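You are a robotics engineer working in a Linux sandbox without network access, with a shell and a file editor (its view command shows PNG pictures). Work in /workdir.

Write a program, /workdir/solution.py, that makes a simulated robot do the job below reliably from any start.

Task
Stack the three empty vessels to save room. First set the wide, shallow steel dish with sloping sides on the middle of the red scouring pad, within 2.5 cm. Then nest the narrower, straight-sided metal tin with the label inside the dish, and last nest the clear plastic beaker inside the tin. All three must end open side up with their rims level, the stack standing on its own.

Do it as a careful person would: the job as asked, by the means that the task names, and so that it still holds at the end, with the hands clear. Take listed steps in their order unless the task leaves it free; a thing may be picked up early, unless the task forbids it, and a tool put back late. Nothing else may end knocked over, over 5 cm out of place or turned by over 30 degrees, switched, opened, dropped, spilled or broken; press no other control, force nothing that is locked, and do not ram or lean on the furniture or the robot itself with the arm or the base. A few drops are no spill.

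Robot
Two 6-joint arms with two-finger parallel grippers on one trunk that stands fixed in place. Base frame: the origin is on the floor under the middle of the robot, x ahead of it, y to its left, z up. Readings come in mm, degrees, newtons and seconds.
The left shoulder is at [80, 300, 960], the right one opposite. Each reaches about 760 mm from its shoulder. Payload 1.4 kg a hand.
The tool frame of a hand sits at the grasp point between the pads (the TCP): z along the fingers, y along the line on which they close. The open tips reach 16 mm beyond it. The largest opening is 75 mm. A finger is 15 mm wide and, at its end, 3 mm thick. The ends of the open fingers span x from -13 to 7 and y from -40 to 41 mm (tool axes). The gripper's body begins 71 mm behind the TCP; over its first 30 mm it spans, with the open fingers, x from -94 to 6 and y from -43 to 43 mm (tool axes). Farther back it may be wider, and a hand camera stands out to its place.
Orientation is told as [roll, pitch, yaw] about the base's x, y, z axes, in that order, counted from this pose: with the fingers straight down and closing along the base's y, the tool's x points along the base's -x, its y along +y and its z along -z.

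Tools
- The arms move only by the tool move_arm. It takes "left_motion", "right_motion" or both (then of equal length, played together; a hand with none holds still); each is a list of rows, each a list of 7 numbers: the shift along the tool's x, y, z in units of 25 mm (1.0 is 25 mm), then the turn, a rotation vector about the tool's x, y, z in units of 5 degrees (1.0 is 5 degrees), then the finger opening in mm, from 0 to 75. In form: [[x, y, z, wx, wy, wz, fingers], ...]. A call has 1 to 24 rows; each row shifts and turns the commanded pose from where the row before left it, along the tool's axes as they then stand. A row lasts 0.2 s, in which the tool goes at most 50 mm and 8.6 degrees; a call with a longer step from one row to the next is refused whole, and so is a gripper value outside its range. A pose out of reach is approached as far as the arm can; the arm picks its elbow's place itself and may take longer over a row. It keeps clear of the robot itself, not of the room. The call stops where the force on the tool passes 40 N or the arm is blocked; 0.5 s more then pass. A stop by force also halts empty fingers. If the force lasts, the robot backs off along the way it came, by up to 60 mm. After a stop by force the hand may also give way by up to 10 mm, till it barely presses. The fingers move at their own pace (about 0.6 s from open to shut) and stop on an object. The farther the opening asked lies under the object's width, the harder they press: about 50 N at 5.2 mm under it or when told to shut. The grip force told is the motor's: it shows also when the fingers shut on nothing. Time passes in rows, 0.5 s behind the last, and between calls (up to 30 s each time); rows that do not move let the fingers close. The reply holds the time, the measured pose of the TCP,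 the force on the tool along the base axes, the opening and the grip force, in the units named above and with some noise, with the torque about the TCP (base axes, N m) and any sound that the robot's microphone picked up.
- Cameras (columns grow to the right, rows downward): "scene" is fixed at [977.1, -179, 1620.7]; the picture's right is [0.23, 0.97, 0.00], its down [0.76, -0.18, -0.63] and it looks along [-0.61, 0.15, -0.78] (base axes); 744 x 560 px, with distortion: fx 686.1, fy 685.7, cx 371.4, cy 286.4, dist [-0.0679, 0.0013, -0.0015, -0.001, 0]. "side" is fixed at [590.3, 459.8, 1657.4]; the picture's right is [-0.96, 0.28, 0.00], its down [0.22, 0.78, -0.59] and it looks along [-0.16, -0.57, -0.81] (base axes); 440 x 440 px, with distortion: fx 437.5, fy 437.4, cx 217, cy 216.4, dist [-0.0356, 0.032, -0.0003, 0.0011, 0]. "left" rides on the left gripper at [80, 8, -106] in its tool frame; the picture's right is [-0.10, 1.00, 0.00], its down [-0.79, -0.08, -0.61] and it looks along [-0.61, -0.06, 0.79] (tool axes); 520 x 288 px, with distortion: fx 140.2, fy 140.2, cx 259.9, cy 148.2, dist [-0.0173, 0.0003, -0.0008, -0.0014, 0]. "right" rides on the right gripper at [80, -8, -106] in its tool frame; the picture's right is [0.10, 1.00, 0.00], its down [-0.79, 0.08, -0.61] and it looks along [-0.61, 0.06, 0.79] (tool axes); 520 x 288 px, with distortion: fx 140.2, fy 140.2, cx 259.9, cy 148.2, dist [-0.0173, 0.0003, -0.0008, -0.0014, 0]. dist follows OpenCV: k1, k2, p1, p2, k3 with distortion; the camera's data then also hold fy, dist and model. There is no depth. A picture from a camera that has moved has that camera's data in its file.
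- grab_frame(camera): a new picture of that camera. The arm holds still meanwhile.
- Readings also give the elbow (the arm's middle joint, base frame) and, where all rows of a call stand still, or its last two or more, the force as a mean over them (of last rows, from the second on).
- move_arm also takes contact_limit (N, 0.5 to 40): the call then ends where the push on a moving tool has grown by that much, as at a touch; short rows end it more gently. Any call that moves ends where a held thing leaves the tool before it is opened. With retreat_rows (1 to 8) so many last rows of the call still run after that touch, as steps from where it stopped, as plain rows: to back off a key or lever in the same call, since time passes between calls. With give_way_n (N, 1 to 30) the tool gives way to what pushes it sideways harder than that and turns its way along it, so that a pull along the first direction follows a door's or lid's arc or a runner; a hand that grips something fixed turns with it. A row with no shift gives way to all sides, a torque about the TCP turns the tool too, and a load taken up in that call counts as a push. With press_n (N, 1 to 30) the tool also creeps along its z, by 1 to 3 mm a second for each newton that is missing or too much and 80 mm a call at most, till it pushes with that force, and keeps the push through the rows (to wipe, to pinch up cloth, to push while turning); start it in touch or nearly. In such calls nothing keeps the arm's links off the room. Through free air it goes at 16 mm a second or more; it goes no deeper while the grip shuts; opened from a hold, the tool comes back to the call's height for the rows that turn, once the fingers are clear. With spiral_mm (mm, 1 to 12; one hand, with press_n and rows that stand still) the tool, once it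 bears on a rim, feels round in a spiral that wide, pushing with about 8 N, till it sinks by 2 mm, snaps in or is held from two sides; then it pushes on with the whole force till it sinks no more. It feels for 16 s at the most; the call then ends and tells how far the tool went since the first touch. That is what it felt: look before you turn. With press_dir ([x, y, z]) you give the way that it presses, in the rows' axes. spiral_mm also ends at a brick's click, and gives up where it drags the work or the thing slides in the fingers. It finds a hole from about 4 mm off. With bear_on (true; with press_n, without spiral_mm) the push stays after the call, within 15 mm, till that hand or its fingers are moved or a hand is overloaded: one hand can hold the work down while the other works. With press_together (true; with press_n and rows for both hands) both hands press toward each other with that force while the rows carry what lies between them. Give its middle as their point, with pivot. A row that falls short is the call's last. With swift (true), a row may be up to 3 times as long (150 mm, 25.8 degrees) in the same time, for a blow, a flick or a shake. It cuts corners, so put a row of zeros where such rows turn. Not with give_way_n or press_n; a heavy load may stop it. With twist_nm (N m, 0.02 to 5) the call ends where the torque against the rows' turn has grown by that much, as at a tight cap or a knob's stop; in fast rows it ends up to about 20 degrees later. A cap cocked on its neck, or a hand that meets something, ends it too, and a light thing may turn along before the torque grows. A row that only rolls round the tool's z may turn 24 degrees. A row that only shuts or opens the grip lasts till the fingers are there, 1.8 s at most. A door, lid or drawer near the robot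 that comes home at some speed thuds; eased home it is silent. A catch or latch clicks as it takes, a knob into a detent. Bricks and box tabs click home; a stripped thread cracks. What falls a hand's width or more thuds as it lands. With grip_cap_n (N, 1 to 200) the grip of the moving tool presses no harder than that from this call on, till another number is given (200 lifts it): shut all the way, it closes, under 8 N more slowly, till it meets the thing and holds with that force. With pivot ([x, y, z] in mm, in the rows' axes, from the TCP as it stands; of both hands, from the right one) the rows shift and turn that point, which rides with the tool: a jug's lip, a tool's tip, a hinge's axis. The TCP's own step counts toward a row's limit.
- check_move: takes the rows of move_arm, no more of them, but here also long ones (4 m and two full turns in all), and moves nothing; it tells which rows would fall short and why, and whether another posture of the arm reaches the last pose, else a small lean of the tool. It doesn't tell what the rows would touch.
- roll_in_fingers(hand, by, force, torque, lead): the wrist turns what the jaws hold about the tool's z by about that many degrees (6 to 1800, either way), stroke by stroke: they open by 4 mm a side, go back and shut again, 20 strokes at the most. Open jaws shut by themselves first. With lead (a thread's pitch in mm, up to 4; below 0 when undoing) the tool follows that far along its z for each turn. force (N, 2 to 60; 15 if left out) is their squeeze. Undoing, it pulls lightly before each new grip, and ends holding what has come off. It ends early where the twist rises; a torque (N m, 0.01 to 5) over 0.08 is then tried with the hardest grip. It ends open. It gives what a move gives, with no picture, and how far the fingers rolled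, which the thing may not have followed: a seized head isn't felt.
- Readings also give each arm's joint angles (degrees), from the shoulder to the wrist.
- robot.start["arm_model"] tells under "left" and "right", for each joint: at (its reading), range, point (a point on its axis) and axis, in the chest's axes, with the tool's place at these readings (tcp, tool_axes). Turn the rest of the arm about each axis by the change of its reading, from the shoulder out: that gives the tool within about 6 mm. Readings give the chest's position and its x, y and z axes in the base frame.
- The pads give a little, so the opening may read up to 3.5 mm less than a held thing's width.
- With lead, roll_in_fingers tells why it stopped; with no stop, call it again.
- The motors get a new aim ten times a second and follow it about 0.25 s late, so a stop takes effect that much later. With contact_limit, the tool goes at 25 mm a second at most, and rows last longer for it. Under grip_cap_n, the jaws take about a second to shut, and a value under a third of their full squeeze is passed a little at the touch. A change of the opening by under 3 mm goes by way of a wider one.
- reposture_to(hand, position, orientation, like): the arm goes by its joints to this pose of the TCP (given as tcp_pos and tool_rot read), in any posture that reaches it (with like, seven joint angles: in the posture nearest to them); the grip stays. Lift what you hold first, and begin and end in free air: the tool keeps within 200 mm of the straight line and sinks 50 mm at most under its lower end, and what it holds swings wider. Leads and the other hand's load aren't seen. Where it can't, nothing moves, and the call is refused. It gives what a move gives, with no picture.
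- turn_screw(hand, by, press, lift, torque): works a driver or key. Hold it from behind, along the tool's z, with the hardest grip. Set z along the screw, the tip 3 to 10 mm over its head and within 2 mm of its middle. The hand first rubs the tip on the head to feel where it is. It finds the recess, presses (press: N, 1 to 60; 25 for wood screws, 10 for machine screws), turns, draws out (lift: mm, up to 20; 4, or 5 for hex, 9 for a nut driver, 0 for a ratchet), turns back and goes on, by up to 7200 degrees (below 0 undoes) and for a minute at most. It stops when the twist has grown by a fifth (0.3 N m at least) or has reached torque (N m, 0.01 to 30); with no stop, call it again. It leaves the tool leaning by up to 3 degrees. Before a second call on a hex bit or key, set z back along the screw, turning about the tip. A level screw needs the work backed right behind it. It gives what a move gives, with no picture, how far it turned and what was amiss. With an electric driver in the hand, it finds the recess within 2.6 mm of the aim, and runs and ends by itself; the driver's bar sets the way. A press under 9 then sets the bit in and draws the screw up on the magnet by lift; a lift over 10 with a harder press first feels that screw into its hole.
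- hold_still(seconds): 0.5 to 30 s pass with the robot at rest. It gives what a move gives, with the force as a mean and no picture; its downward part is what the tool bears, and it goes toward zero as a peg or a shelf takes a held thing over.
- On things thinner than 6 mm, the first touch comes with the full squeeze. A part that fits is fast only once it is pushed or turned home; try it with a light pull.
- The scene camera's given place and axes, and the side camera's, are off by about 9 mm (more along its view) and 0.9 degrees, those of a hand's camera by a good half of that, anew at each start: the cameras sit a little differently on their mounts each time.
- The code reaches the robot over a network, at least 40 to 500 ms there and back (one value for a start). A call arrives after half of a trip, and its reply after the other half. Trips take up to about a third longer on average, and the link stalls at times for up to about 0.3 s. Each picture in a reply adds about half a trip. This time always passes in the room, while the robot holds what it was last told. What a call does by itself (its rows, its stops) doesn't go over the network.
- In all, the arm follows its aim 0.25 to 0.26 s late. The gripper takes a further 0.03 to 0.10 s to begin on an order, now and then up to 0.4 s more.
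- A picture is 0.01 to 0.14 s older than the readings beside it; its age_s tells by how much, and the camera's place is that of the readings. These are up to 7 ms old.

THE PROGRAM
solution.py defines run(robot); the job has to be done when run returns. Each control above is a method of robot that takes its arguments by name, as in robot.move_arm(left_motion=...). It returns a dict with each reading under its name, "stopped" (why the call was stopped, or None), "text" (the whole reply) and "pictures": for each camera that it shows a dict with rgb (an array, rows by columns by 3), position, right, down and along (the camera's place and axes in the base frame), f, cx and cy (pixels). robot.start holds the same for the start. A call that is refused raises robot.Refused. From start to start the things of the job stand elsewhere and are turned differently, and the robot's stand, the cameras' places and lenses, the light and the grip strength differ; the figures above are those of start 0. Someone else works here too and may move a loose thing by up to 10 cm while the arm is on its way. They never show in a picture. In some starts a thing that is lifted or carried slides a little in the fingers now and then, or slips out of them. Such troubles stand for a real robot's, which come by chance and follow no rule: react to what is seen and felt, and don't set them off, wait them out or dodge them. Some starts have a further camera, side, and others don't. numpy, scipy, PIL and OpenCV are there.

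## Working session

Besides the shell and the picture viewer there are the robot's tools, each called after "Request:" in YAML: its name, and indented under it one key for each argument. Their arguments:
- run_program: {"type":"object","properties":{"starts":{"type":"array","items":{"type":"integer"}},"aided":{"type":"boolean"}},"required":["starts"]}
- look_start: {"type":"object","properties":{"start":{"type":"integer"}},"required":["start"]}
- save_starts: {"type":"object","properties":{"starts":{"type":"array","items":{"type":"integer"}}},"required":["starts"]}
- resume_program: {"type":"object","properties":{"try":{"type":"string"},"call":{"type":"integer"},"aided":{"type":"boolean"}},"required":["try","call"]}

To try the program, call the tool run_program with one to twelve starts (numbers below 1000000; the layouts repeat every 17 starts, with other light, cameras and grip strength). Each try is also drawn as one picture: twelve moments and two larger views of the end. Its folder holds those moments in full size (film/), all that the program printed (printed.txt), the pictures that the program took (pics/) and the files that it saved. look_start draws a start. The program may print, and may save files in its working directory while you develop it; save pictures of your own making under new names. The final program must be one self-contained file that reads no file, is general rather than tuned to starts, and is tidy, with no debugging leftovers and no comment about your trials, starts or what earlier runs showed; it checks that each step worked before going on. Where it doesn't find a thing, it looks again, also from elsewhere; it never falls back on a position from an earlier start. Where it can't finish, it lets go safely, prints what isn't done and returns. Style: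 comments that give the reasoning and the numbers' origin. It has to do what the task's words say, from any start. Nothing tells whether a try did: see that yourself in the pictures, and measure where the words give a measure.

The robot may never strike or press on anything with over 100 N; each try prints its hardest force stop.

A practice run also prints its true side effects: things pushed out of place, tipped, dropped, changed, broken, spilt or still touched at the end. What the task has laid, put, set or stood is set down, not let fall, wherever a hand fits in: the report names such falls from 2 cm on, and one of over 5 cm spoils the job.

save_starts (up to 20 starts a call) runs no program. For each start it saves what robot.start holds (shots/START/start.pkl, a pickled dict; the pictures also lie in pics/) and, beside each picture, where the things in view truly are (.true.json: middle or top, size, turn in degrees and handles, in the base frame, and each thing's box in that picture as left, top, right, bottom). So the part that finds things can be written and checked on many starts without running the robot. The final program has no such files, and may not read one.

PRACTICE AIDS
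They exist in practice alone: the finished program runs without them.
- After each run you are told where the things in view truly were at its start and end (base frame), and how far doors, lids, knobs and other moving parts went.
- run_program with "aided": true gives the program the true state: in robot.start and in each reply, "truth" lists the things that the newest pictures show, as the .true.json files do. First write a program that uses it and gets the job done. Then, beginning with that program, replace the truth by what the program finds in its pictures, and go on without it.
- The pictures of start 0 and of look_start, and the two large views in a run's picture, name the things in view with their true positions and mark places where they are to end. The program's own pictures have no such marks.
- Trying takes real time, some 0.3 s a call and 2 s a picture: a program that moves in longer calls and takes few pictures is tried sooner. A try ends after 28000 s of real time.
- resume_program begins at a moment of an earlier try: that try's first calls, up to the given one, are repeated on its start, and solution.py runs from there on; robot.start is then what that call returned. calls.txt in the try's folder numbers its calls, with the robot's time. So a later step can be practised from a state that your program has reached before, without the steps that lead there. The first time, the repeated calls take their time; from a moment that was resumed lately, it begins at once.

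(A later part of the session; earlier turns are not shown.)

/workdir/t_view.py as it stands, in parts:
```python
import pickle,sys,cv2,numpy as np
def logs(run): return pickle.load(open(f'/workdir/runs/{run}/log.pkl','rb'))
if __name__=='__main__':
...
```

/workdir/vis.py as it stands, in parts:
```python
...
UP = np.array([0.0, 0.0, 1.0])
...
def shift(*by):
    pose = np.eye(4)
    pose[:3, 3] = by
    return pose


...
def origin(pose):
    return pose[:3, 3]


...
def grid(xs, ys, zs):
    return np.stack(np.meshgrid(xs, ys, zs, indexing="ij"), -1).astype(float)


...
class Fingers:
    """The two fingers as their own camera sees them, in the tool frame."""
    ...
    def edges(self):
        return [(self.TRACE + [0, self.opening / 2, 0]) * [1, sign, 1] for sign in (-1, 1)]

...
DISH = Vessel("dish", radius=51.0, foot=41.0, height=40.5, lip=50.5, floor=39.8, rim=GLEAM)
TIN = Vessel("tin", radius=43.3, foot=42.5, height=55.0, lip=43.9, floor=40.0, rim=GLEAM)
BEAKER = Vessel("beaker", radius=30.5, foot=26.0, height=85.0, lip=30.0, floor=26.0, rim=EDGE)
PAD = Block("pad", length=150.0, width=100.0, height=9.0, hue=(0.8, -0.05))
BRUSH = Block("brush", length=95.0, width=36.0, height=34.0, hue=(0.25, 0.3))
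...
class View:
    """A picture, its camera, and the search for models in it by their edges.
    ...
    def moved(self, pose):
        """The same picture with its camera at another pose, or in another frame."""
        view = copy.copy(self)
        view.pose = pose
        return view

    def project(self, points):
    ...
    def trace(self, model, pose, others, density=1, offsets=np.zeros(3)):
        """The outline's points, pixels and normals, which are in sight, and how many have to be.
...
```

```bash
cd /workdir && cat src/g_job.py src/z_dev.py mk.sh dev.sh t_ov.py
```

```text
# -------------------------------------------------------------------- the job

STEPS = ((DISH, PAD), (TIN, DISH), (BEAKER, TIN))


class Job:
    def __init__(self, robot):
        self.robot = robot
        self.arms = [Arm(robot, "left"), Arm(robot, "right")]
        self.things = {}
        self.footholds = []
        self.camera_shifts = {}

    # ---- moving about

    def travel(self, arm, goal):
        arm.follow(route(arm, goal, self.things), pace=20 if arm.load else 30)

    def park(self, arm):
        """Draw the hand back from the counter, out of the other's way and of the cameras' sight."""
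        heading = 15 * arm.outward
        goal = shift(*arm.base) @ spin(0, 0, heading) @ shift(280, 0, 20) @ attitude(0, 25)
        if gap(arm.pose, goal)[0] > 40:
            self.travel(arm, goal)

    def overlook(self, arm):
        """Look down on the hand's half of the counter, from 80 mm above the tallest vessel."""
        arm.opening = 75.0
        high = shift(*origin(arm.pose)[:2], 965) @ attitude(arm.heading(arm.pose), 20)
        arm.follow([high, shift(500, 250 * arm.outward, 965) @ attitude(-7 * arm.outward, 5)], pace=30)
        # Here the dark fingers stand out against the counter.
        arm.calibrate()
        return arm.look()

    # ---- mapping

    def survey(self, from_above):
        """Map the counter with the fixed cameras, and if asked with those of the hands as well."""
        views = {}
        for arm in self.arms:
            if from_above:
                views[arm.hand] = self.overlook(arm)
            self.park(arm)
        for camera in ("side", "scene"):
            if camera in self.robot.start["pictures"]:
                views[camera] = View(self.robot.grab_frame(camera=camera)["pictures"][camera])
        believed = {model: pose for model, pose in self.things.items() if model in VESSELS}
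        pads = {camera: find_block(view, PAD, AREA, believed) for camera, view in views.items()}
        pads = {camera: pose for camera, pose in pads.items() if pose is not None}
        if not pads:
            self.things = without(self.things, PAD)
            return
        # Each camera is some 15 mm off in its own way, so the views are laid over each other at the pad.
        # The first map lies at their mean; later ones keep to it by the last camera in the list.
        lead = list(pads)[-1]
        if lead not in self.camera_shifts:
            middle = np.mean([origin(pose) for pose in pads.values()], axis=0)
            self.camera_shifts[lead] = shift(*middle - origin(pads[lead]))
        things = {PAD: self.camera_shifts[lead] @ pads[lead]}
        aligned = [(views[camera].moved(shift(*origin(things[PAD]) - origin(pad)) @ views[camera].pose),
                    12 if camera in ("side", "scene") else 24) for camera, pad in reversed(pads.items())]
        find_vessels(aligned, things, believed)
        for view, _ in aligned:
            brush = None if BRUSH in things else view.spot(BRUSH, AREA, things)
            if brush is not None:
                things[BRUSH] = brush
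        self.things = things
        self.footholds += [origin(pose) for pose in things.values()
                           if all(norm((origin(pose) - old)[:2]) > 25 for old in self.footholds)]

    def missing(self):
        return [model.name for model in (PAD, *VESSELS) if model not in self.things]

    def seated(self, vessel, support):
        pose = self.things[vessel]
        # The dish may lie 25 mm off, less what the map may be wrong; the others have no more room than this.
        return apart(pose, self.things[support]) < 18 and tilt(pose) < 8

    def next_move(self):
        """The vessel to move and its support (None: put it aside), or None when all is done."""
        for k, (vessel, support) in enumerate(STEPS):
            if not self.seated(vessel, support):
                for other in reversed(VESSELS[k + 1:]):
                    if any(overlap(other, self.things[other], vessel, self.things[x]) for x in (vessel, support)):
                        return other, None
                return vessel, support
        return None

    # ---- looking closely

    def sight(self, arm, view, model, first):
        """Find a thing of the map in a hand's view and register the arm by it; tells if it was moved."""
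        known = self.things[model] if tilt(self.things[model]) > 8 else levelled(self.things[model])
        others = without(self.things, model, arm.load)
        if arm.load:
            others[arm.load] = arm.pose @ arm.held
        # After a long way the readings may be 30 mm and 5 degrees off, after a short one a third of that.
        slack, lean = (36, 4) if first else (12, 2)
        span, heights = np.arange(-slack, slack + 1, 3), np.arange(-slack / 2, slack / 2 + 1, 6)
        doubt = (10, 10, 10, lean, lean, lean)
        seen, score = view.find(model, known, grid(span, span, heights), doubt, others)
        if score < 0.45:
            # Someone may have moved it, by up to 100 mm.
            span = np.arange(-135, 136, 3)
            if model is PAD:
                guess = view.spot(PAD, grid(span, span, [0]) + origin(known) * [1, 1, 0], others)
                span = np.arange(-18, 19, 3)
            else:
                guess = known
            if guess is not None:
                elsewhere, better = view.find(model, guess, grid(span, span, heights), doubt, others)
                if better > score + 0.08:
                    seen, score = elsewhere, better
        if score < 0.33:
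            raise Trouble(f"the {arm.hand} camera does not see the {model.name}")
        moved = apart(seen, known) > slack
        if moved:
            known = located(levelled(seen) if model is PAD else known, np.r_[origin(seen)[:2], known[2, 3]])
            self.things[model] = known
        arm.register(seen, known)
        return moved

    def check_load(self, arm, view):
        """See that the vessel is still in the fingers, and how it lies there."""
        if arm.width < 1.5:
            raise Trouble(f"the {arm.load.name} is not in the fingers")
        in_hand = view.moved(arm.mount)
        # It is held fast across the pads, and can only slide along them and turn between them.
        doubt = (4, 2, 4, 3, 8, 3)
        fits = [in_hand.fit(arm.load, arm.held, doubt, {}, start=(0, 0, down, 0, turn, 0), pivot=np.zeros(3))
                for down in (0, 5) for turn in (0, -7, 7)]
        held, score = max(fits, key=lambda x: x[1])
        if score > 0.35:
            arm.held = held

    # ---- picking and placing

    def pick(self, arm, grip):
        vessel = grip.vessel

        def grasp():
            cost, turned = stance(arm, grip.tool, grip.opening, self.things[vessel], 0, self.things)
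            if turned is None:
                raise Trouble(f"the {arm.hand} hand does not get at the {vessel.name}")
            return turned @ grip.tool

        arm.opening = grip.opening
        for _ in range(3):
            # From behind the fingers' line and a little above, the whole vessel is in view.
            self.travel(arm, shift(0, 0, 35) @ grasp() @ shift(0, 0, -70))
            if self.sight(arm, arm.look(), vessel, first=True):
                continue
            goal = grasp()
            arm.settle(shift(0, 0, 38) @ goal, within=4)  # the tips are 15 mm above the rim
            if not self.sight(arm, arm.look(), vessel, first=False):
                break
        else:
            raise Trouble(f"the {vessel.name} does not stay in its place")
        arm.settle(shift(0, 0, 30) @ goal)
        arm.follow([goal], pace=8)
        arm.settle(goal, within=3)
        if gap(arm.pose, goal)[0] > 6:
            raise Trouble(f"the fingers do not get round the {vessel.name}")
        held = inv(arm.pose) @ goal @ inv(grip.tool)
        arm.set_fingers(0)
        narrowest, widest = (1.5, 12) if grip.side else (50, 66)
        if not narrowest < arm.width < widest:
            raise Trouble(f"the fingers closed to {arm.width} mm, which is not the {vessel.name}")
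        # Closing has drawn the vessel into the middle between the pads.
        arm.load, arm.held = vessel, shift(0, inv(grip.tool)[1, 3] - held[1, 3], 0) @ held
        arm.rise(rise_over(vessel, self.things[vessel], self.things) + HEADROOM - 8)
        self.check_load(arm, arm.look())

    def hang_over(self, arm, place):
        """Carry the load above a place; gives the load's pose there, turned to suit the arm, and its rise."""
        rise = rise_over(arm.load, place, self.things)
        cost, turned = stance(arm, inv(arm.held), arm.width, place, rise, without(self.things, arm.load))
        if turned is None:
            raise Trouble(f"the {arm.hand} hand does not get the {arm.load.name} to its place")
        self.travel(arm, shift(0, 0, rise + HEADROOM - 8) @ turned @ inv(arm.held))
        return turned, rise

    def stack(self, arm, support):
        """Bring the load level over the middle of its support, by sight, and set it down."""
        vessel, goal, first = arm.load, None, True
        for _ in range(9):
            if goal is None:
                goal, rise = self.hang_over(arm, seat(vessel, support, {**self.things, support: levelled(self.things[support])}))
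                first = True
            view = arm.look()
            self.check_load(arm, view)
            if self.sight(arm, view, support, first):
                goal = None
                continue
            over, load = shift(0, 0, rise) @ goal, arm.pose @ arm.held
            # The tin has 6 mm of room in the dish and stays as tilted as it is put in.
            exact = 2.0 if vessel is TIN else 3.5
            if not first and apart(load, over) < exact and tilt(load) < 0.75 * exact:
                return self.set_down(arm, goal)
            arm.settle(over @ inv(arm.held))
            first = False
        raise Trouble(f"the {vessel.name} does not come to lie over the {support.name}")

    def set_down(self, arm, goal):
        """Lower the load until it is borne, let go and lift the fingers clear.

        The force readings drown in friction, but a borne hand falls behind its command.
        """
        vessel, target = arm.load, goal @ inv(arm.held)
        height, behind = arm.pose[2, 3] - target[2, 3], 0.0
        while behind < 5:
            if height < -25:
                raise Trouble(f"nothing bears the {vessel.name}")
            # The way is corrected sideways only as long as the load surely hangs free.
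            if height > 12 and behind < 2:
                step = min(height - 6, 15)
                arm.follow([shift(0, 0, height - step) @ target], pace=6)
            else:
                step = 3
                arm.press(step)
            sunk = height - (arm.pose[2, 3] - target[2, 3])
            # Sticking joints alone leave up to a fifth of a step.
            height, behind = height - sunk, max(behind + 0.8 * step - sunk, 0)
        if height > 16:
            arm.rise(20)
            raise Trouble(f"the {vessel.name} met something {height:.0f} mm above its place")
        arm.relax()
        self.things[vessel], arm.load = goal, None
        arm.set_fingers(min(arm.width + 20, 72))
        arm.rise(40)

    def put_aside(self, arm, near):
        """Stand the load on the free place that is nearest to a pose and within the arm's reach."""
        for place in sorted(free_places(arm.load, self.things, self.footholds), key=lambda place: apart(place, near)):
            if stance(arm, inv(arm.held), arm.width, place, 12, without(self.things, arm.load))[0] < 40:
                goal, _ = self.hang_over(arm, place)
                return self.set_down(arm, goal)
        raise Trouble(f"there is no free place for the {arm.load.name}")

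    def plan(self, vessel, support):
        """Arm and grip for a move, and the free place to go to if it cannot go to the support."""
        things = self.things
        goal = support and seat(vessel, support, things)
        cost, arm, grip = best_grip(self.arms, vessel, goal, things) if support else (np.inf, None, None)
        # Handing a vessel on by way of the counter is worth it only where the direct way is tight.
        best = cost - 45, arm, grip, None
        if cost > 45:
            for place in free_places(vessel, things, self.footholds):
                if apart(place, things[vessel]) > 40:
                    cost, arm, grip = best_grip(self.arms, vessel, place, things)
                    if support and cost < best[0]:
                        cost += best_grip(self.arms, vessel, goal, {**things, vessel: place})[0]
                    best = min(best, (cost + 0.01 * apart(place, things[vessel]), arm, grip, place), key=lambda x: x[0])
        if best[1] is None:
            raise Trouble(f"no hand can move the {vessel.name} to its place")
        return best[1:]

    def move(self, vessel, support):
        arm, grip, place = self.plan(vessel, support)
        print(f"The {arm.hand} hand puts the {vessel.name} " + ("aside." if place is not None else f"on the {support.name}."))
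        try:
            self.pick(arm, grip)
            if place is None:
                self.stack(arm, support)
            else:
                self.put_aside(arm, place)
        except Trouble:
            self.free_hand(arm)
            raise

    def free_hand(self, arm):
        """After trouble: stand whatever is still held on the counter, and lift the hand clear."""
        if arm.load:
            arm.set_fingers(0)
            if arm.width > 1.5:
                return self.put_aside(arm, self.things[arm.load])
        arm.load = None
        arm.set_fingers(min(arm.width + 20, 75))
        arm.rise(40)

    def work(self):
        """Returns what is left undone, or None."""
        # Three moves do the job; the rest are for handing on and for setting things right.
        for turn in range(12):
            try:
                self.survey(from_above=turn == 0)
                if self.missing():
                    self.survey(from_above=True)
                if self.missing():
                    return "not found, or not upright: " + ", ".join(self.missing())
                move = self.next_move()
                if move is None:
                    return None
                self.move(*move)
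            except Trouble as trouble:
                print(f"Trouble: {trouble}.")
        return "gave up"


def run(robot):
    undone = Job(robot).work()
    print(f"Not done: {undone}." if undone else "The three vessels are stacked on the pad.")


# ============================ DEV HARNESS (not part of the solution)
import pickle as _pk, traceback as _tb
_LOG=[];_TXT=[];_ST={'truth':None,'pic':None,'t':0}
_NM={'dish':'weighing dish','tin':'scrap tin','beaker':'degreaser beaker','pad':'scouring pad','brush':'nail brush'}
def _say(*a): _TXT.append('%6.1f '%_ST['t']+' '.join(str(x) for x in a))
def _tr(name):
    t=_ST['truth'] or {};x=t.get(_NM[name])
    return '' if not x else '%s%s t%s'%(name,[int(v) for v in x['centre'][:2]]+[int(v) for v in x['foot_top_z']],x['tilt'])
class _Rob:
    def __init__(s,r): s.r=r;s.start=r.start;s.Refused=r.Refused;s.note(r.start)
    def note(s,rep):
        if 'time_s' in rep: _ST['t']=rep['time_s']
        if rep.get('truth'):
            t=rep['truth'];_ST['truth']={**(_ST['truth'] or {}),**{x['name']:x for x in (t['things'] if isinstance(t,dict) else t)}}
    def move_arm(s,**k):
        rep=s.r.move_arm(**k);s.note(rep);_ST['rep']=rep
        _LOG.append(('move',k,{a:b for a,b in rep.items() if a not in('truth','pictures')},_ST['truth']))
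        if rep['stopped']: _say('STOPPED',rep['stopped'])
        return rep
    def grab_frame(s,**k):
        rep=s.r.grab_frame(**k);s.note(rep);p=dict(rep['pictures'][k['camera']])
        p['rgb']=cv2.imencode('.png',p['rgb'])[1];_ST['pic']=len(_LOG)
        _LOG.append(('pic',k['camera'],p,_ST['truth']));return rep
def _names(d): return {m.name:p.copy() for m,p in d.items()}
def _wrap(cls,name,before=None,after=None):
    f=getattr(cls,name)
    def g(self,*a,**k):
        c=before(self,*a,**k) if before else None
        r=f(self,*a,**k)
        if after: after(c,r,self,*a,**k)
        return r
    setattr(cls,name,g)
_fits=[]
_wrap(View,'fit',after=lambda c,r,v,m,*a,**k:_fits.append(r))
def _best(): return max(_fits,key=lambda x:x[1]) if _fits else (np.eye(4),0)
def _b_sight(j,arm,view,model,first,*a,**k):
    _fits.clear();_LOG.append(('sight',_ST['pic'],arm.hand,model.name,first,view.pose.copy(),arm.pose,arm.mount.copy(),arm.width,_names(j.things),arm.load and arm.load.name,arm.held,_ST['truth']))
    return arm.pose
def _a_sight(c,r,j,arm,view,model,first,*a,**k):
    p,s=_best();d=inv(c)@arm.pose
    x=''
    if arm.load:
        l=arm.pose@arm.held;x='| load rel %s tilt %s | %s'%((origin(l)-origin(j.things[model])).round(1),np.degrees(l[:2,2]).round(1),_tr(arm.load.name))
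    _say(' sight',model.name,'%.2f'%s,'n%d'%len(_fits),'moved' if r else '','corr',(origin(arm.pose)-origin(c)).round(1),rotation_of(d).round(1),'off',arm.offset.round(),rotation_of(arm.lean).round(1),x,_tr(model.name))
_wrap(Job,'sight',_b_sight,_a_sight)
def _b_load(j,arm,view):
    _fits.clear();_LOG.append(('load',_ST['pic'],arm.hand,arm.load.name,arm.held.copy(),arm.pose,arm.mount.copy(),arm.width,_ST['truth']));return arm.held
def _a_load(c,r,j,arm,view):
    p,s=_best();d=p@inv(c);_say(' load %.2f'%s,'w',arm.width,'d',origin(d).round(1),rotation_of(d).round(1),_tr(arm.load.name))
_wrap(Job,'check_load',_b_load,_a_load)
def _a_survey(c,r,j,*a,**k):
    _LOG.append(('survey',c,_names(j.things),_ST['truth']))
    _say('survey',' '.join('%s%s t%.1f'%(m.name,origin(p).round().astype(int).tolist(),tilt(p)) for m,p in j.things.items()))
    _say('  true',' '.join(_tr(m.name) for m in (PAD,*VESSELS,BRUSH)))
_wrap(Job,'survey',lambda j,*a,**k:_names(j.things),_a_survey)
_wrap(Arm,'calibrate',lambda a:_fits.clear(),lambda c,r,a:_say('mount',a.hand,'%.2f'%_best()[1],origin(_best()[0]).round(1)))
_wrap(Job,'plan',after=lambda c,r,j,v,s:_say('plan',v.name,r[0].hand,r[1].side,r[1].pitch,None if r[2] is None else origin(r[2]).round()))
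def _a_settle(c,r,arm,goal,*a,**k): _say('  settle n%d'%(len(_LOG)-c),(origin(arm.pose)-origin(goal)).round(1),'%.1f'%gap(arm.pose,goal)[1],'st%.0f'%arm.stretch(arm.pose))
_wrap(Arm,'settle',lambda *a,**k:len(_LOG),_a_settle)
def _a_follow(c,r,arm,path,*a,**k):
    if _ST.get('down') is not None: _say('   down',(origin(arm.pose)-origin(_ST['down'])).round(1),'want %.1f got %.1f'%(c[2,3]-path[-1][2,3],c[2,3]-arm.pose[2,3]),_tr(_ST['dn']))
    elif len(path)>1: _say('  went',arm.hand,(origin(arm.pose)-origin(path[-1])).round(1),'%.1f'%gap(arm.pose,path[-1])[1])
_wrap(Arm,'follow',lambda arm,*a,**k:arm.pose,_a_follow)
_wrap(Arm,'press',lambda arm,*a,**k:arm.pose,lambda c,r,arm,d:_a_follow(c,r,arm,[shift(0,0,-d)@c]))
def _b_down(j,arm,goal): _ST['down']=goal@inv(arm.held);_ST['dn']=arm.load.name
_wrap(Job,'set_down',_b_down)
def _a_fing(c,r,arm,o):
    _ST['down']=None;_say('  fingers',o,'->',arm.width,'moved',(origin(arm.pose)-origin(c)).round(1),' '.join(_tr(m.name) for m in VESSELS))
_wrap(Arm,'set_fingers',lambda arm,o:arm.pose,_a_fing)
_print=print
def print(*a):
    _say('##',*a)
    if 'hand puts' not in a[0]: _print(*a)
_run=run
def run(robot):
    _LOG.append(('start',{a:b for a,b in robot.start.items() if a!='pictures'},{c:{a:b for a,b in p.items() if a!='rgb'} for c,p in robot.start['pictures'].items()}))
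    try: _run(_Rob(robot))
    except Exception: _say(_tb.format_exc());raise
    finally:
        _pk.dump(_LOG,open('log.pkl','wb'));open('dev.txt','w').write('\n'.join(_TXT)+'\n')
cd /workdir
cat src/a_head.py src/b_models.py src/c_view.py src/d_arm.py src/e_map.py $(ls src/f_*.py src/g_*.py 2>/dev/null) > vis.py
cd /workdir; sh mk.sh; cat vis.py src/z_dev.py > solution.py; python -c "import solution"
from vis import *
from lib import load,truth
NM={DISH:'weighing dish',TIN:'scrap tin',BEAKER:'degreaser beaker',PAD:'scouring pad',BRUSH:'nail brush'}
def tile(v,rgb,model,P,others={},k=3,half=50,text=''):
    c=v.project(origin(P)-UP*model.height/2);x0,y0=(c-half).round().astype(int)
    M=np.array([[k,0,-k*x0+(k-1)/2],[0,k,-k*y0+(k-1)/2]],float)
    im=cv2.warpAffine(rgb,M,(2*half*k,2*half*k),flags=cv2.INTER_CUBIC);raw=im.copy()
    _,px,n,cl,_=v.trace(model,P,others,2);w,q=v.nearest_edges(px,n,cl,1);cl=cl>0
    for a,b,qq,ww in zip(px[cl],(px+w[:,None]*n)[cl],q[cl],w[cl]):
        cv2.circle(im,tuple((M@np.r_[a,1]).round().astype(int).tolist()),1,(0,255,0) if qq*np.exp(-.5*(ww/.8)**2)>0.4 else (255,0,0),-1)
    cv2.putText(im,text,(3,12),0,0.45,(255,255,0),1)
    return raw,im
if __name__=='__main__':
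  rows=[]
  for s in (0,15,16,21,25):
    d=load(s);T=truth(s);p=d['pictures']['scene'];v=View(p);row=[]
    bias=origin(find_block(v,PAD,AREA,{}))[:2]-T[NM[PAD]]['centre'][:2]
    for ves in VESSELS:
        g=shift(*(T[NM[ves]]['centre'][:2]+bias),800+ves.height);span=np.arange(-12,13,3)
        P,sc=v.find(ves,g,grid(span,span,[0]),(10,10,1.5,5,5,.1),{})
        row+=tile(v,p['rgb'],ves,P,half=46,text='%d %.2f t%.1f'%(s,sc,tilt(P)))
    rows.append(np.hstack(row))
  cv2.imwrite('pics/m1.png',np.vstack(rows)[...,::-1])
```

```bash
cd /workdir && grep -n "beaker" -A0 runs/008_start1/dev.txt | head -5; awk '/plan beaker/{f=1} f' runs/008_start1/dev.txt | cut -c1-220 | head -40; echo ------; awk '/plan beaker/{f=1} f' runs/008_start5/dev.txt | cut -c1-220 | head -30
```

```text
7:  16.1 survey pad[687, -32, 809] t0.3 dish[548, -194, 840] t0.7 tin[660, -461, 855] t2.2 beaker[541, 62, 885] t1.5 brush[632, 228, 834] t0.0
8:  16.1   true pad[682, -31, 800, 809] t0 dish[543, -193, 800, 841] t0 tin[655, -461, 800, 855] t0 beaker[537, 63, 800, 885] t0 brush[625, 228, 800, 834] t0
--
17:  51.2   fingers 0 -> 4.2 moved [ 0.3 -0.2  0.5] dish[552, -190, 799, 846] t3 tin[655, -461, 800, 855] t0 beaker[537, 63, 800, 885] t0
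--
 162.5 plan beaker right 0 70 None
 162.5 ## The right hand puts the beaker on the tin.
 177.9   went right [-0.7 -1.2 -3.6] 0.5
 177.9  sight beaker 0.58 n3 moved corr [-0.1 -4.5  3.4] [-1.3 -3.1  3.6] off [ 7. -2. -2.] [ 0.2 -2.6  1. ]  beaker[601, 100, 800, 885] t0
 180.8   went right [0.7 1.9 4.3] 0.5
 180.8  sight beaker 0.54 n3 moved corr [ -2.4  -0.8 -12.3] [ 0.4 -3.1 -1.2] off [  5.  -2. -15.] [ 0.7 -5.7 -0.2]  beaker[601, 100, 800, 885] t0
 183.6   went right [0.7 0.2 1.3] 0.5
 183.6  sight beaker 0.49 n3 moved corr [-1.5 -0.4 -6.6] [ 0.3 -1.8 -0.8] off [  3.  -3. -21.] [ 1.  -7.4 -1. ]  beaker[601, 100, 800, 885] t0
 186.0   fingers 75 -> 74.9 moved [ 0.1 -0.9 -1.1] dish[692, -27, 809, 850] t0 tin[693, -27, 824, 882] t1 beaker[601, 100, 800, 885] t0
 188.5 ## Trouble: the beaker does not stay in its place.
 193.9   went right [ 1.5 -1.  -2. ] 0.7
 193.9 survey pad[688, -32, 809] t0.4 dish[699, -29, 850] t0.6 tin[699, -28, 879] t0.9 beaker[606, 98, 885] t1.0 brush[632, 228, 834] t0.0
 193.9   true pad[682, -31, 800, 809] t0 dish[692, -27, 809, 850] t0 tin[693, -27, 824, 882] t1 beaker[601, 100, 800, 885] t0 brush[625, 228, 800, 834] t0
 193.9 ## Trouble: no hand can move the beaker to its place.
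 193.9 survey pad[688, -32, 809] t0.4 dish[699, -29, 850] t0.4 tin[700, -28, 879] t1.3 beaker[606, 98, 885] t1.1 brush[632, 228, 834] t0.0
 193.9   true pad[682, -31, 800, 809] t0 dish[692, -27, 809, 850] t0 tin[693, -27, 824, 882] t1 beaker[601, 100, 800, 885] t0 brush[625, 228, 800, 834] t0
 193.9 ## Trouble: no hand can move the beaker to its place.
 193.9 survey pad[688, -32, 809] t0.4 dish[699, -29, 850] t0.7 tin[700, -28, 879] t1.4 beaker[606, 99, 885] t0.9 brush[632, 228, 834] t0.0
 193.9   true pad[682, -31, 800, 809] t0 dish[692, -27, 809, 850] t0 tin[693, -27, 824, 882] t1 beaker[601, 100, 800, 885] t0 brush[625, 228, 800, 834] t0
 193.9 ## Trouble: no hand can move the beaker to its place.
 193.9 survey pad[688, -32, 809] t0.4 dish[699, -29, 850] t0.8 tin[699, -28, 879] t1.3 beaker[606, 99, 885] t1.0 brush[632, 228, 834] t0.0
 193.9   true pad[682, -31, 800, 809] t0 dish[692, -27, 809, 850] t0 tin[693, -27, 824, 882] t1 beaker[601, 100, 800, 885] t0 brush[625, 228, 800, 834] t0
 193.9 ## Trouble: no hand can move the beaker to its place.
 193.9 survey pad[688, -32, 809] t0.4 dish[699, -29, 850] t1.2 tin[700, -28, 879] t1.3 beaker[606, 99, 885] t1.0 brush[632, 228, 834] t0.0
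 193.9   true pad[682, -31, 800, 809] t0 dish[692, -27, 809, 850] t0 tin[693, -27, 824, 882] t1 beaker[601, 100, 800, 885] t0 brush[625, 228, 800, 834] t0
 193.9 ## Trouble: no hand can move the beaker to its place.
 193.9 survey pad[688, -32, 809] t0.4 dish[699, -29, 850] t0.8 tin[700, -28, 879] t1.4 beaker[606, 99, 885] t1.0 brush[632, 228, 834] t0.0
 193.9   true pad[682, -31, 800, 809] t0 dish[692, -27, 809, 850] t0 tin[693, -27, 824, 882] t1 beaker[601, 100, 800, 885] t0 brush[625, 228, 800, 834] t0
 193.9 ## Trouble: no hand can move the beaker to its place.
 193.9 survey pad[688, -32, 809] t0.4 dish[699, -28, 850] t0.8 tin[699, -28, 879] t1.3 beaker[606, 99, 885] t1.0 brush[632, 228, 834] t0.0
 193.9   true pad[682, -31, 800, 809] t0 dish[692, -27, 809, 850] t0 tin[693, -27, 824, 882] t1 beaker[601, 100, 800, 885] t0 brush[625, 228, 800, 834] t0
 193.9 ## Trouble: no hand can move the beaker to its place.
 193.9 survey pad[688, -32, 809] t0.4 dish[699, -29, 850] t0.8 tin[699, -28, 879] t1.2 beaker[606, 99, 885] t1.0 brush[632, 228, 834] t0.0
 193.9   true pad[682, -31, 800, 809] t0 dish[692, -27, 809, 850] t0 tin[693, -27, 824, 882] t1 beaker[601, 100, 800, 885] t0 brush[625, 228, 800, 834] t0
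 193.9 ## Trouble: no hand can move the beaker to its place.
 193.9 survey pad[688, -32, 809] t0.4 dish[699, -29, 850] t0.7 tin[699, -28, 879] t1.0 beaker[606, 99, 885] t0.9 brush[632, 228, 834] t0.0
 193.9   true pad[682, -31, 800, 809] t0 dish[692, -27, 809, 850] t0 tin[693, -27, 824, 882] t1 beaker[601, 100, 800, 885] t0 brush[625, 228, 800, 834] t0
 193.9 ## Trouble: no hand can move the beaker to its place.
 193.9 ## Not done: gave up.
------
 225.4 plan beaker left 0 50 None
 225.4 ## The left hand puts the beaker on the tin.
 236.3   went left [ 0.2 -1.2 -1.3] 0.4
 236.3  sight beaker 0.50 n3 moved corr [-4.3 -6.2 -4.5] [-4.  -2.4  3.9] off [-12.  -4.   2.] [-3.5 -4.6  4.1]  beaker[710, 464, 800, 885] t0
 239.3   went left [ 0.  -1.2  1.6] 0.3
 239.3  sight beaker 0.63 n3  corr [39.  -4.2 -5.9] [ 2.9  4.2 -3.5] off [27. -8. -4.] [-0.6 -0.4  0.6]  beaker[710, 464, 800, 885] t0
 242.5   settle n1 [-0.4  0.1 -2.1] 0.5 st363
 242.5  sight beaker 0.81 n3  corr [-4.9  4.  13.2] [ 0.6 -0.6 -0.7] off [23. -4.  9.] [ 0.  -1.  -0.1]  beaker[710, 464, 800, 885] t0
 245.2   settle n1 [0.8 0.2 0.9] 0.6 st361
 247.5   settle n0 [-0.4 -0.3  0.4] 0.2 st350
 249.4   fingers 0 -> 0.0 moved [ 0.2 -0.1 -1.6] dish[612, 201, 809, 850] t0 tin[611, 201, 823, 883] t3 beaker[710, 464, 800, 885] t0
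 251.1   fingers 20.0 -> 20.0 moved [-0.1 -0.1 -0.3] dish[612, 201, 809, 850] t0 tin[611, 201, 823, 883] t3 beaker[710, 464, 800, 885] t0
 253.5 ## Trouble: the fingers closed to 0.0 mm, which is not the beaker.
 257.2   went left [-0.5 -1.2  1. ] 0.4
 257.2 survey pad[585, 200, 809] t0.2 dish[607, 207, 850] t1.1 tin[603, 206, 879] t1.7 beaker[617, 194, 898] t4.9 brush[624, 500, 834] t0.0
 257.2   true pad[591, 195, 800, 809] t0 dish[612, 201, 809, 850] t0 tin[611, 201, 823, 883] t3 beaker[710, 464, 800, 885] t0 brush[625, 490, 800, 834] t0
 257.2 plan beaker left 0 45 [622.  52. 885.]
 257.2 ## The left hand puts the beaker aside.
 268.8   went left [ 0.9  1.5 -3.1] 0.6
 268.8  sight beaker 0.60 n3 moved corr [  1.1  -1.3 -16.8] [-0.7  1.3  0.7] off [24. -6. -8.] [-0.7  0.3  0.6]  beaker[710, 464, 800, 885] t0
 271.4   went left [ 0.1 -0.8  0.8] 0.6
 271.4  sight beaker 0.54 n3  corr [ 6.2 -5.5  7.2] [-0.3  1.8  0.4] off [ 30. -11.  -1.] [-1.1  2.1  1. ]  beaker[710, 464, 800, 885] t0
 275.1   settle n1 [-0.2  0.2 -1. ] 0.1 st371
 275.1  sight beaker 0.76 n3  corr [-9.5  1.   8.8] [ 0.8 -2.8 -0.8] off [ 20. -10.   8.] [-0.3 -0.7  0.2]  beaker[710, 464, 800, 885] t0
 279.2   settle n2 [ 0.8 -0.3  0.7] 0.2 st386
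 281.5   settle n0 [-1.   0.7 -2.6] 0.6 st374
 283.4   fingers 0 -> 0.0 moved [-0.3 -0.8 -0.3] dish[619, 209, 809, 850] t0 tin[618, 209, 822, 883] t3 beaker[710, 464, 800, 885] t0
 285.1   fingers 20.0 -> 20.0 moved [ 0.   0.  -0.2] dish[619, 209, 809, 850] t0 tin[618, 209, 822, 883] t3 beaker[710, 464, 800, 885] t0
 287.5 ## Trouble: the fingers closed to 0.0 mm, which is not the beaker.
 291.3   went left [ 0.4 -1.9  1.4] 0.2
```

```bash
cd /workdir && cat > rp.py <<'E'
import pickle,glob
from vis import *
NM={'dish':'weighing dish','tin':'scrap tin','beaker':'degreaser beaker','pad':'scouring pad','brush':'nail brush'}
M={m.name:m for m in (DISH,TIN,BEAKER,PAD,BRUSH)}
def log(run): return pickle.load(open(f'runs/{run}/log.pkl','rb'))
def pic(L,i):
    p=dict(L[i][2]);p['rgb']=cv2.imdecode(p['rgb'],cv2.IMREAD_COLOR);return p
def handview(p,mount,width,pose):
    view=View(p).moved(mount)
    body = grid([-94, 6], [-45, 45], [-110, -55]).reshape(-1, 3)
    mask = np.zeros_like(view.usable)
    for corners in (body, *Fingers(width).edges()):
        cv2.fillConvexPoly(mask, cv2.convexHull(view.project(corners).round().astype(np.int32)), 1)
    view.usable &= 1 - cv2.dilate(mask, np.ones((5, 5), np.uint8))
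    return view.moved(pose)
def tpose(T,name):
    x=T[NM[name]];return shift(x['centre'][0],x['centre'][1],x['foot_top_z'][1])
def draw(v,rgb,items,k=2,text=''):
    im=cv2.resize(rgb,None,fx=k,fy=k,interpolation=cv2.INTER_CUBIC)
    for model,P,others,col in items:
        _,px,n,cl,_=v.trace(model,P,others,2)
        for a in px[cl>0]: cv2.circle(im,tuple(((a+.5)*k-.5).round().astype(int).tolist()),1,col,-1)
    im=np.ascontiguousarray(im[::-1,::-1])
    cv2.putText(im,text,(3,14),0,0.5,(255,255,0),1)
    return im
def sheet(ims,cols,name):
    while len(ims)%cols: ims.append(ims[0]*0)
    cv2.imwrite(f'pics/{name}.png',np.vstack([np.hstack(ims[i:i+cols]) for i in range(0,len(ims),cols)])[...,::-1])
E
cat > t_b1.py <<'E'
from rp import *
ims=[]
for run in ['006_start0']+['008_start%d'%s for s in (1,2,5,6,12,16)]:
    L=log(run);n=0
    for e in L:
        if e[0]=='sight' and e[3]=='beaker':
            n+=1
            if n>2: break
            _,pi,hand,name,first,vp,ap,mount,width,things,load,held,T=e
            p=pic(L,pi);v=handview(p,mount,width,vp)
            ims.append(draw(v,p['rgb'],[],1,run+' %d'%first))
sheet(ims,4,'b1')
E
python t_b1.py
```

```text
(no output)
```

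View /workdir/pics/b1.png

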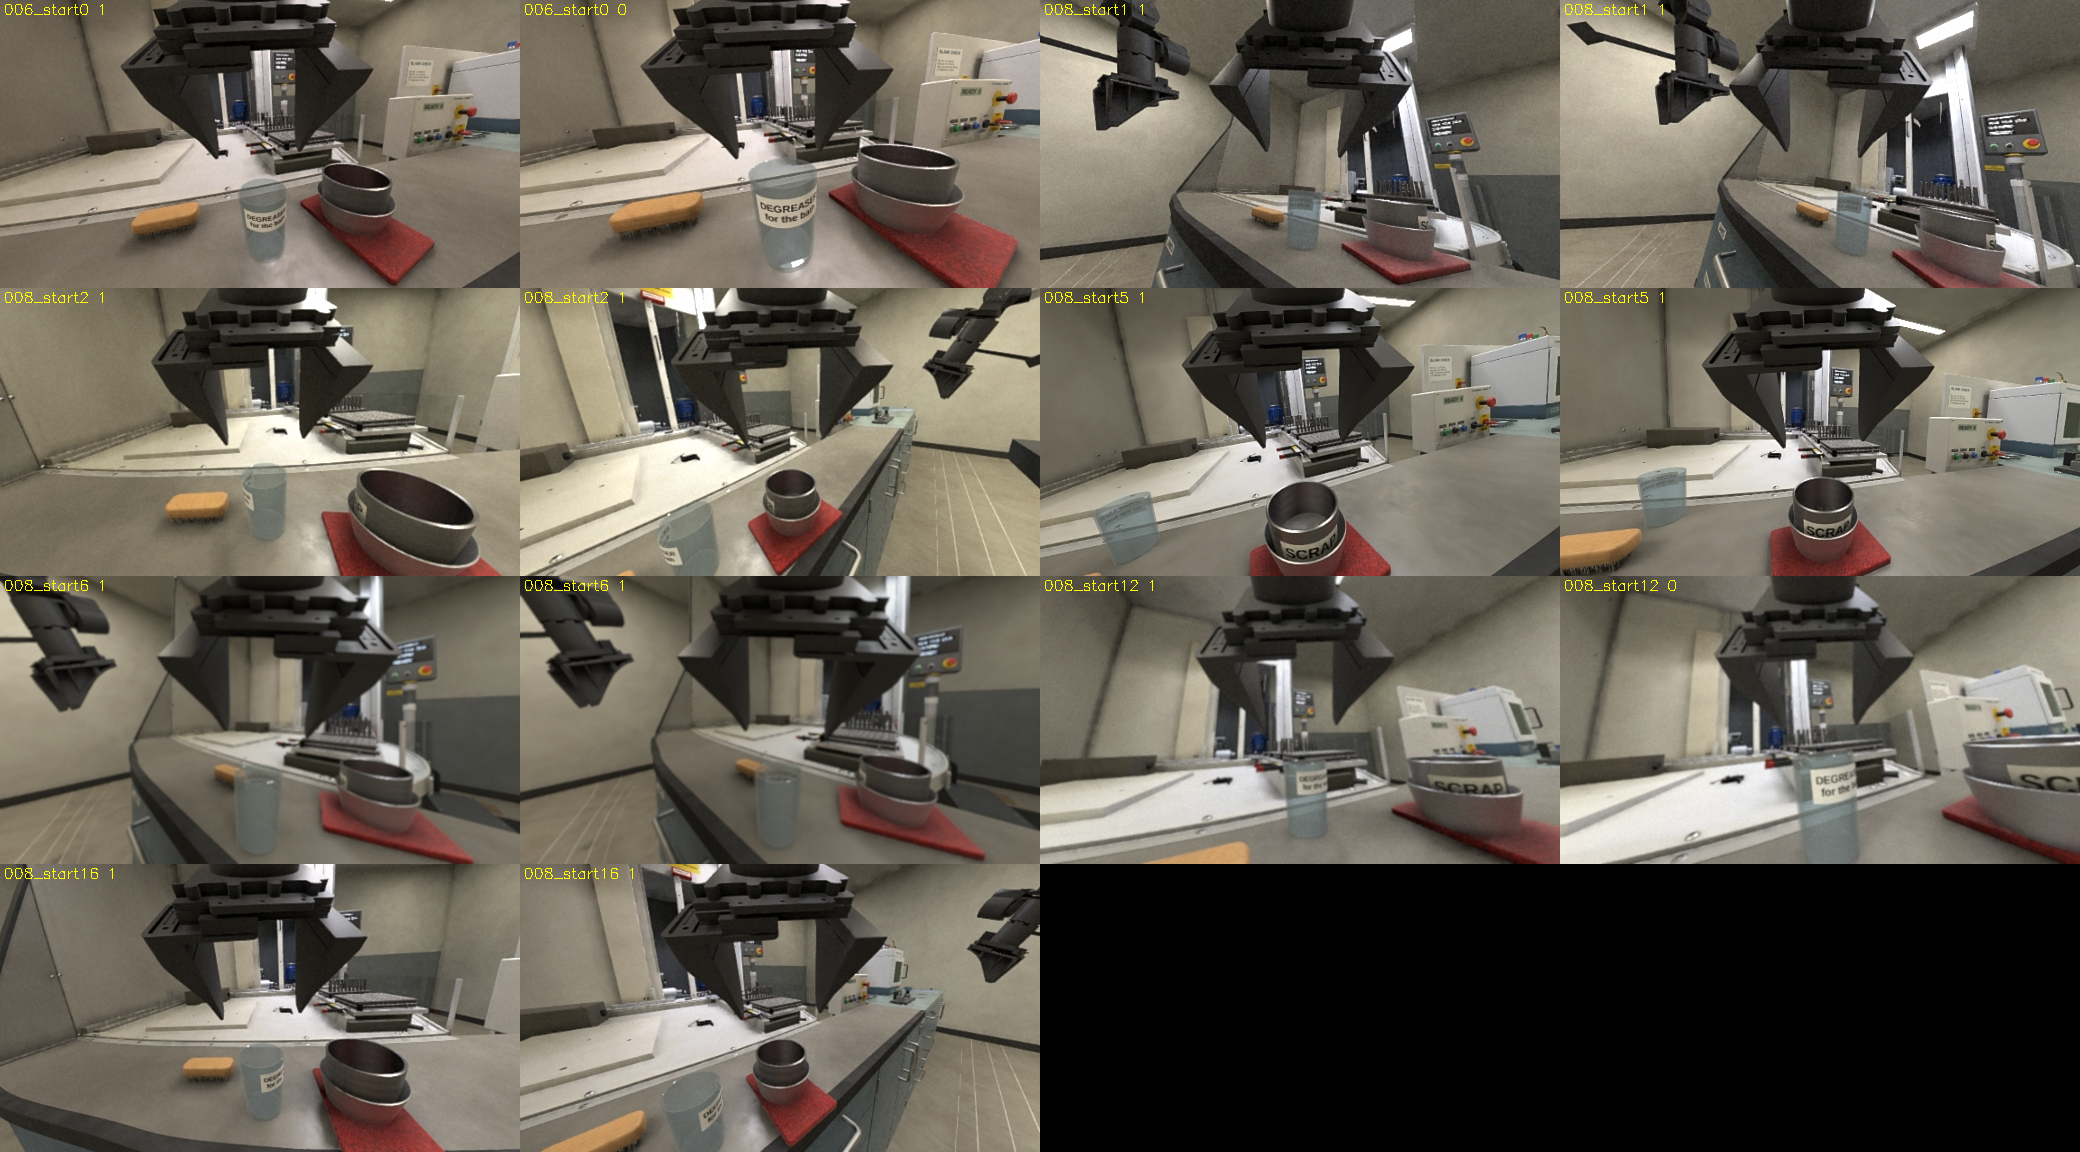

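```bash
cd /workdir && cat > t_b1.py <<'E'
from rp import *
ims=[]
for run in ['006_start0']+['008_start%d'%s for s in (1,2,5,6,12,16)]:
    L=log(run);n=0
    for e in L:
        if e[0]=='sight' and e[3]=='beaker':
            n+=1
            if n>2: break
            _,pi,hand,name,first,vp,ap,mount,width,things,load,held,T=e
            p=pic(L,pi);v=handview(p,mount,width,vp)
            r,g,b=cv2.split(np.log(p['rgb'].astype(np.float32)+20))
            t=cv2.GaussianBlur((g+b)/2-r,(0,0),1);t-=np.median(t)
            im=np.clip(128+t*500,0,255).astype(np.uint8)
            ims.append(draw(v,cv2.merge([im]*3),[],1,run+' %d'%first)[90:,60:460])
sheet(ims,4,'b1')
E
python t_b1.py; awk '/plan beaker/{exit} 1' runs/008_start5/dev.txt | grep -E "survey|true|plan|Trouble" | cut -c1-200
```

```text
  15.7 survey pad[583, 200, 809] t0.8 dish[597, -15, 840] t1.1 tin[547, -196, 855] t1.1 beaker[706, 469, 885] t0.7 brush[624, 500, 834] t0.0
  15.7   true pad[589, 195, 800, 809] t0 dish[602, -21, 800, 841] t0 tin[553, -205, 800, 855] t0 beaker[710, 464, 800, 885] t0 brush[625, 490, 800, 834] t0
  15.7 plan dish left 1 50 None
  79.1 survey pad[583, 199, 809] t0.2 dish[596, 200, 850] t0.5 tin[547, -197, 855] t1.0 beaker[706, 469, 885] t0.7 brush[624, 500, 834] t0.0
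  79.1   true pad[589, 195, 800, 809] t0 dish[600, 194, 809, 850] t0 tin[553, -205, 800, 855] t0 beaker[710, 464, 800, 885] t0 brush[625, 490, 800, 834] t0
  79.1 plan tin right 1 40 [562.   8. 855.]
 130.7 survey pad[583, 200, 809] t0.2 dish[596, 200, 850] t0.5 tin[568, 1, 855] t1.0 beaker[706, 469, 885] t1.0 brush[624, 500, 834] t0.0
 130.7   true pad[589, 195, 800, 809] t0 dish[600, 194, 809, 850] t0 tin[574, -5, 800, 855] t0 beaker[710, 464, 800, 885] t0 brush[625, 490, 800, 834] t0
 130.7 plan tin left -1 45 None
 154.7 ## Trouble: the left hand does not get at the tin.
 159.4 survey pad[583, 200, 809] t0.2 dish[596, 200, 850] t0.5 tin[587, -78, 855] t0.8 beaker[706, 469, 885] t0.5 brush[624, 500, 834] t0.0
 159.4   true pad[589, 195, 800, 809] t0 dish[600, 194, 809, 850] t0 tin[593, -84, 800, 855] t0 beaker[710, 464, 800, 885] t0 brush[625, 490, 800, 834] t0
 159.4 plan tin left 1 60 None
 225.4 survey pad[584, 200, 809] t0.2 dish[600, 202, 850] t2.0 tin[596, 201, 879] t1.5 beaker[611, 189, 898] t5.6 brush[624, 500, 834] t0.0
 225.4   true pad[591, 195, 800, 809] t0 dish[605, 196, 809, 850] t0 tin[604, 196, 823, 883] t3 beaker[710, 464, 800, 885] t0 brush[625, 490, 800, 834] t0
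```

View /workdir/pics/b1.png

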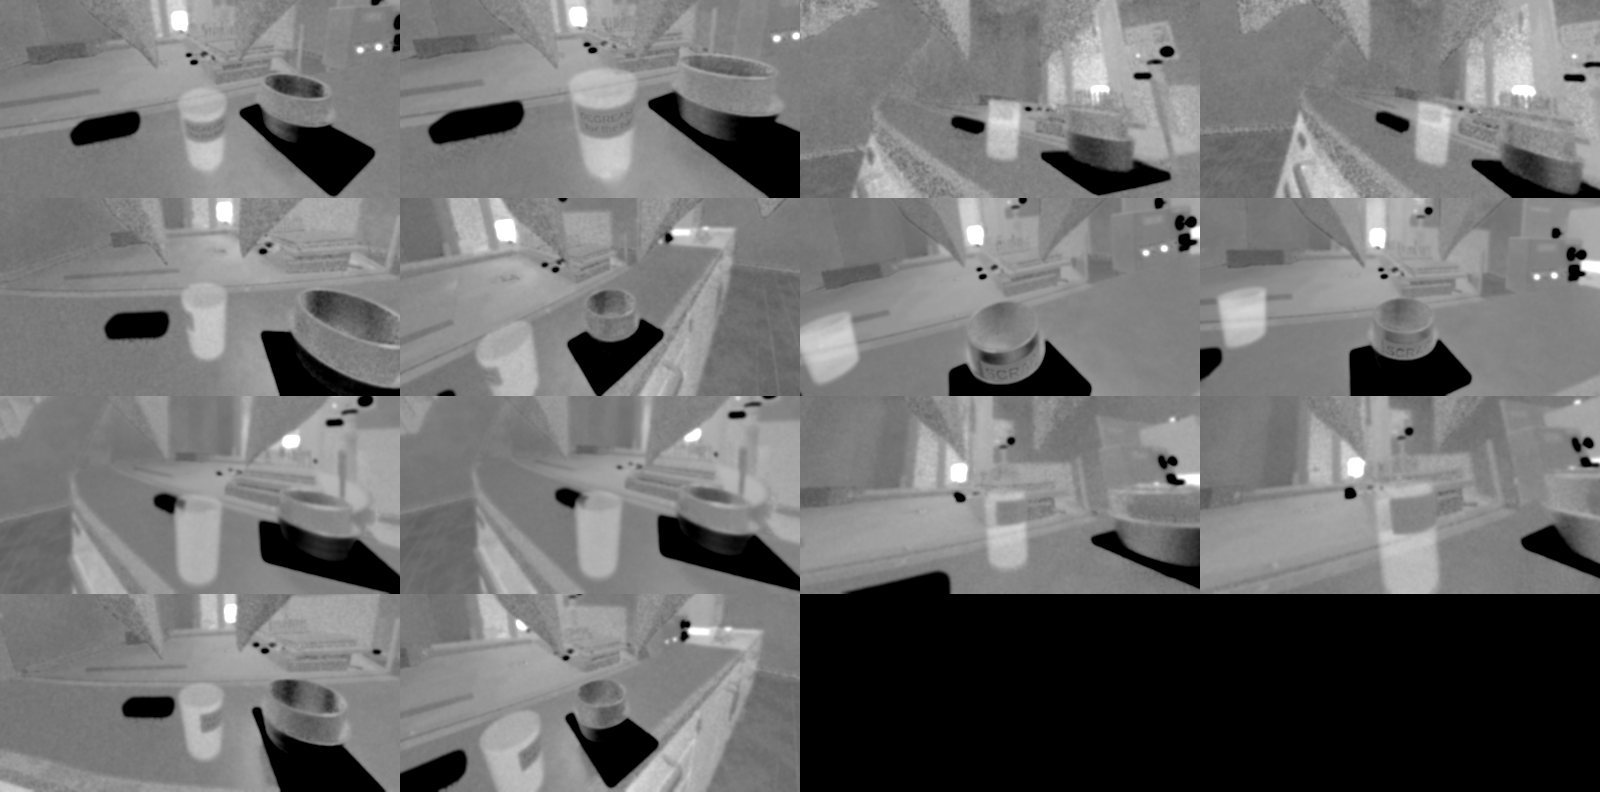

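```bash
cd /workdir && cat > t_b2.py <<'E'
from rp import *
ims=[]
for run in ['006_start0']+['008_start%d'%s for s in (1,2,5,6,12,16)]:
    L=log(run)
    for cam in ('scene','side'):
        idx=[i for i,e in enumerate(L) if e[0]=='pic' and e[1]==cam]
        if not idx: continue
        for i in (idx[0],idx[-1]):
            p=pic(L,i);v=View(p);T=L[i][3];P=tpose(T,'beaker')
            r,g,b=cv2.split(np.log(p['rgb'].astype(np.float32)+20))
            t=cv2.GaussianBlur((g+b)/2-r,(0,0),1);t-=np.median(t)
            im=cv2.merge([np.clip(128+t*500,0,255).astype(np.uint8)]*3)
            c=v.project(origin(P)-UP*40);x0,y0=(c-55).round().astype(int)
            A=np.array([[1.5,0,-1.5*x0],[0,1.5,-1.5*y0]],float)
            a=np.hstack([cv2.warpAffine(x,A,(165,165),flags=cv2.INTER_CUBIC) for x in (p['rgb'],im)])
            cv2.putText(a,run[4:]+cam,(3,12),0,0.4,(255,255,0),1);ims.append(a)
sheet(ims,6,'b1')
E
python t_b2.py
```

```text
(no output)
```

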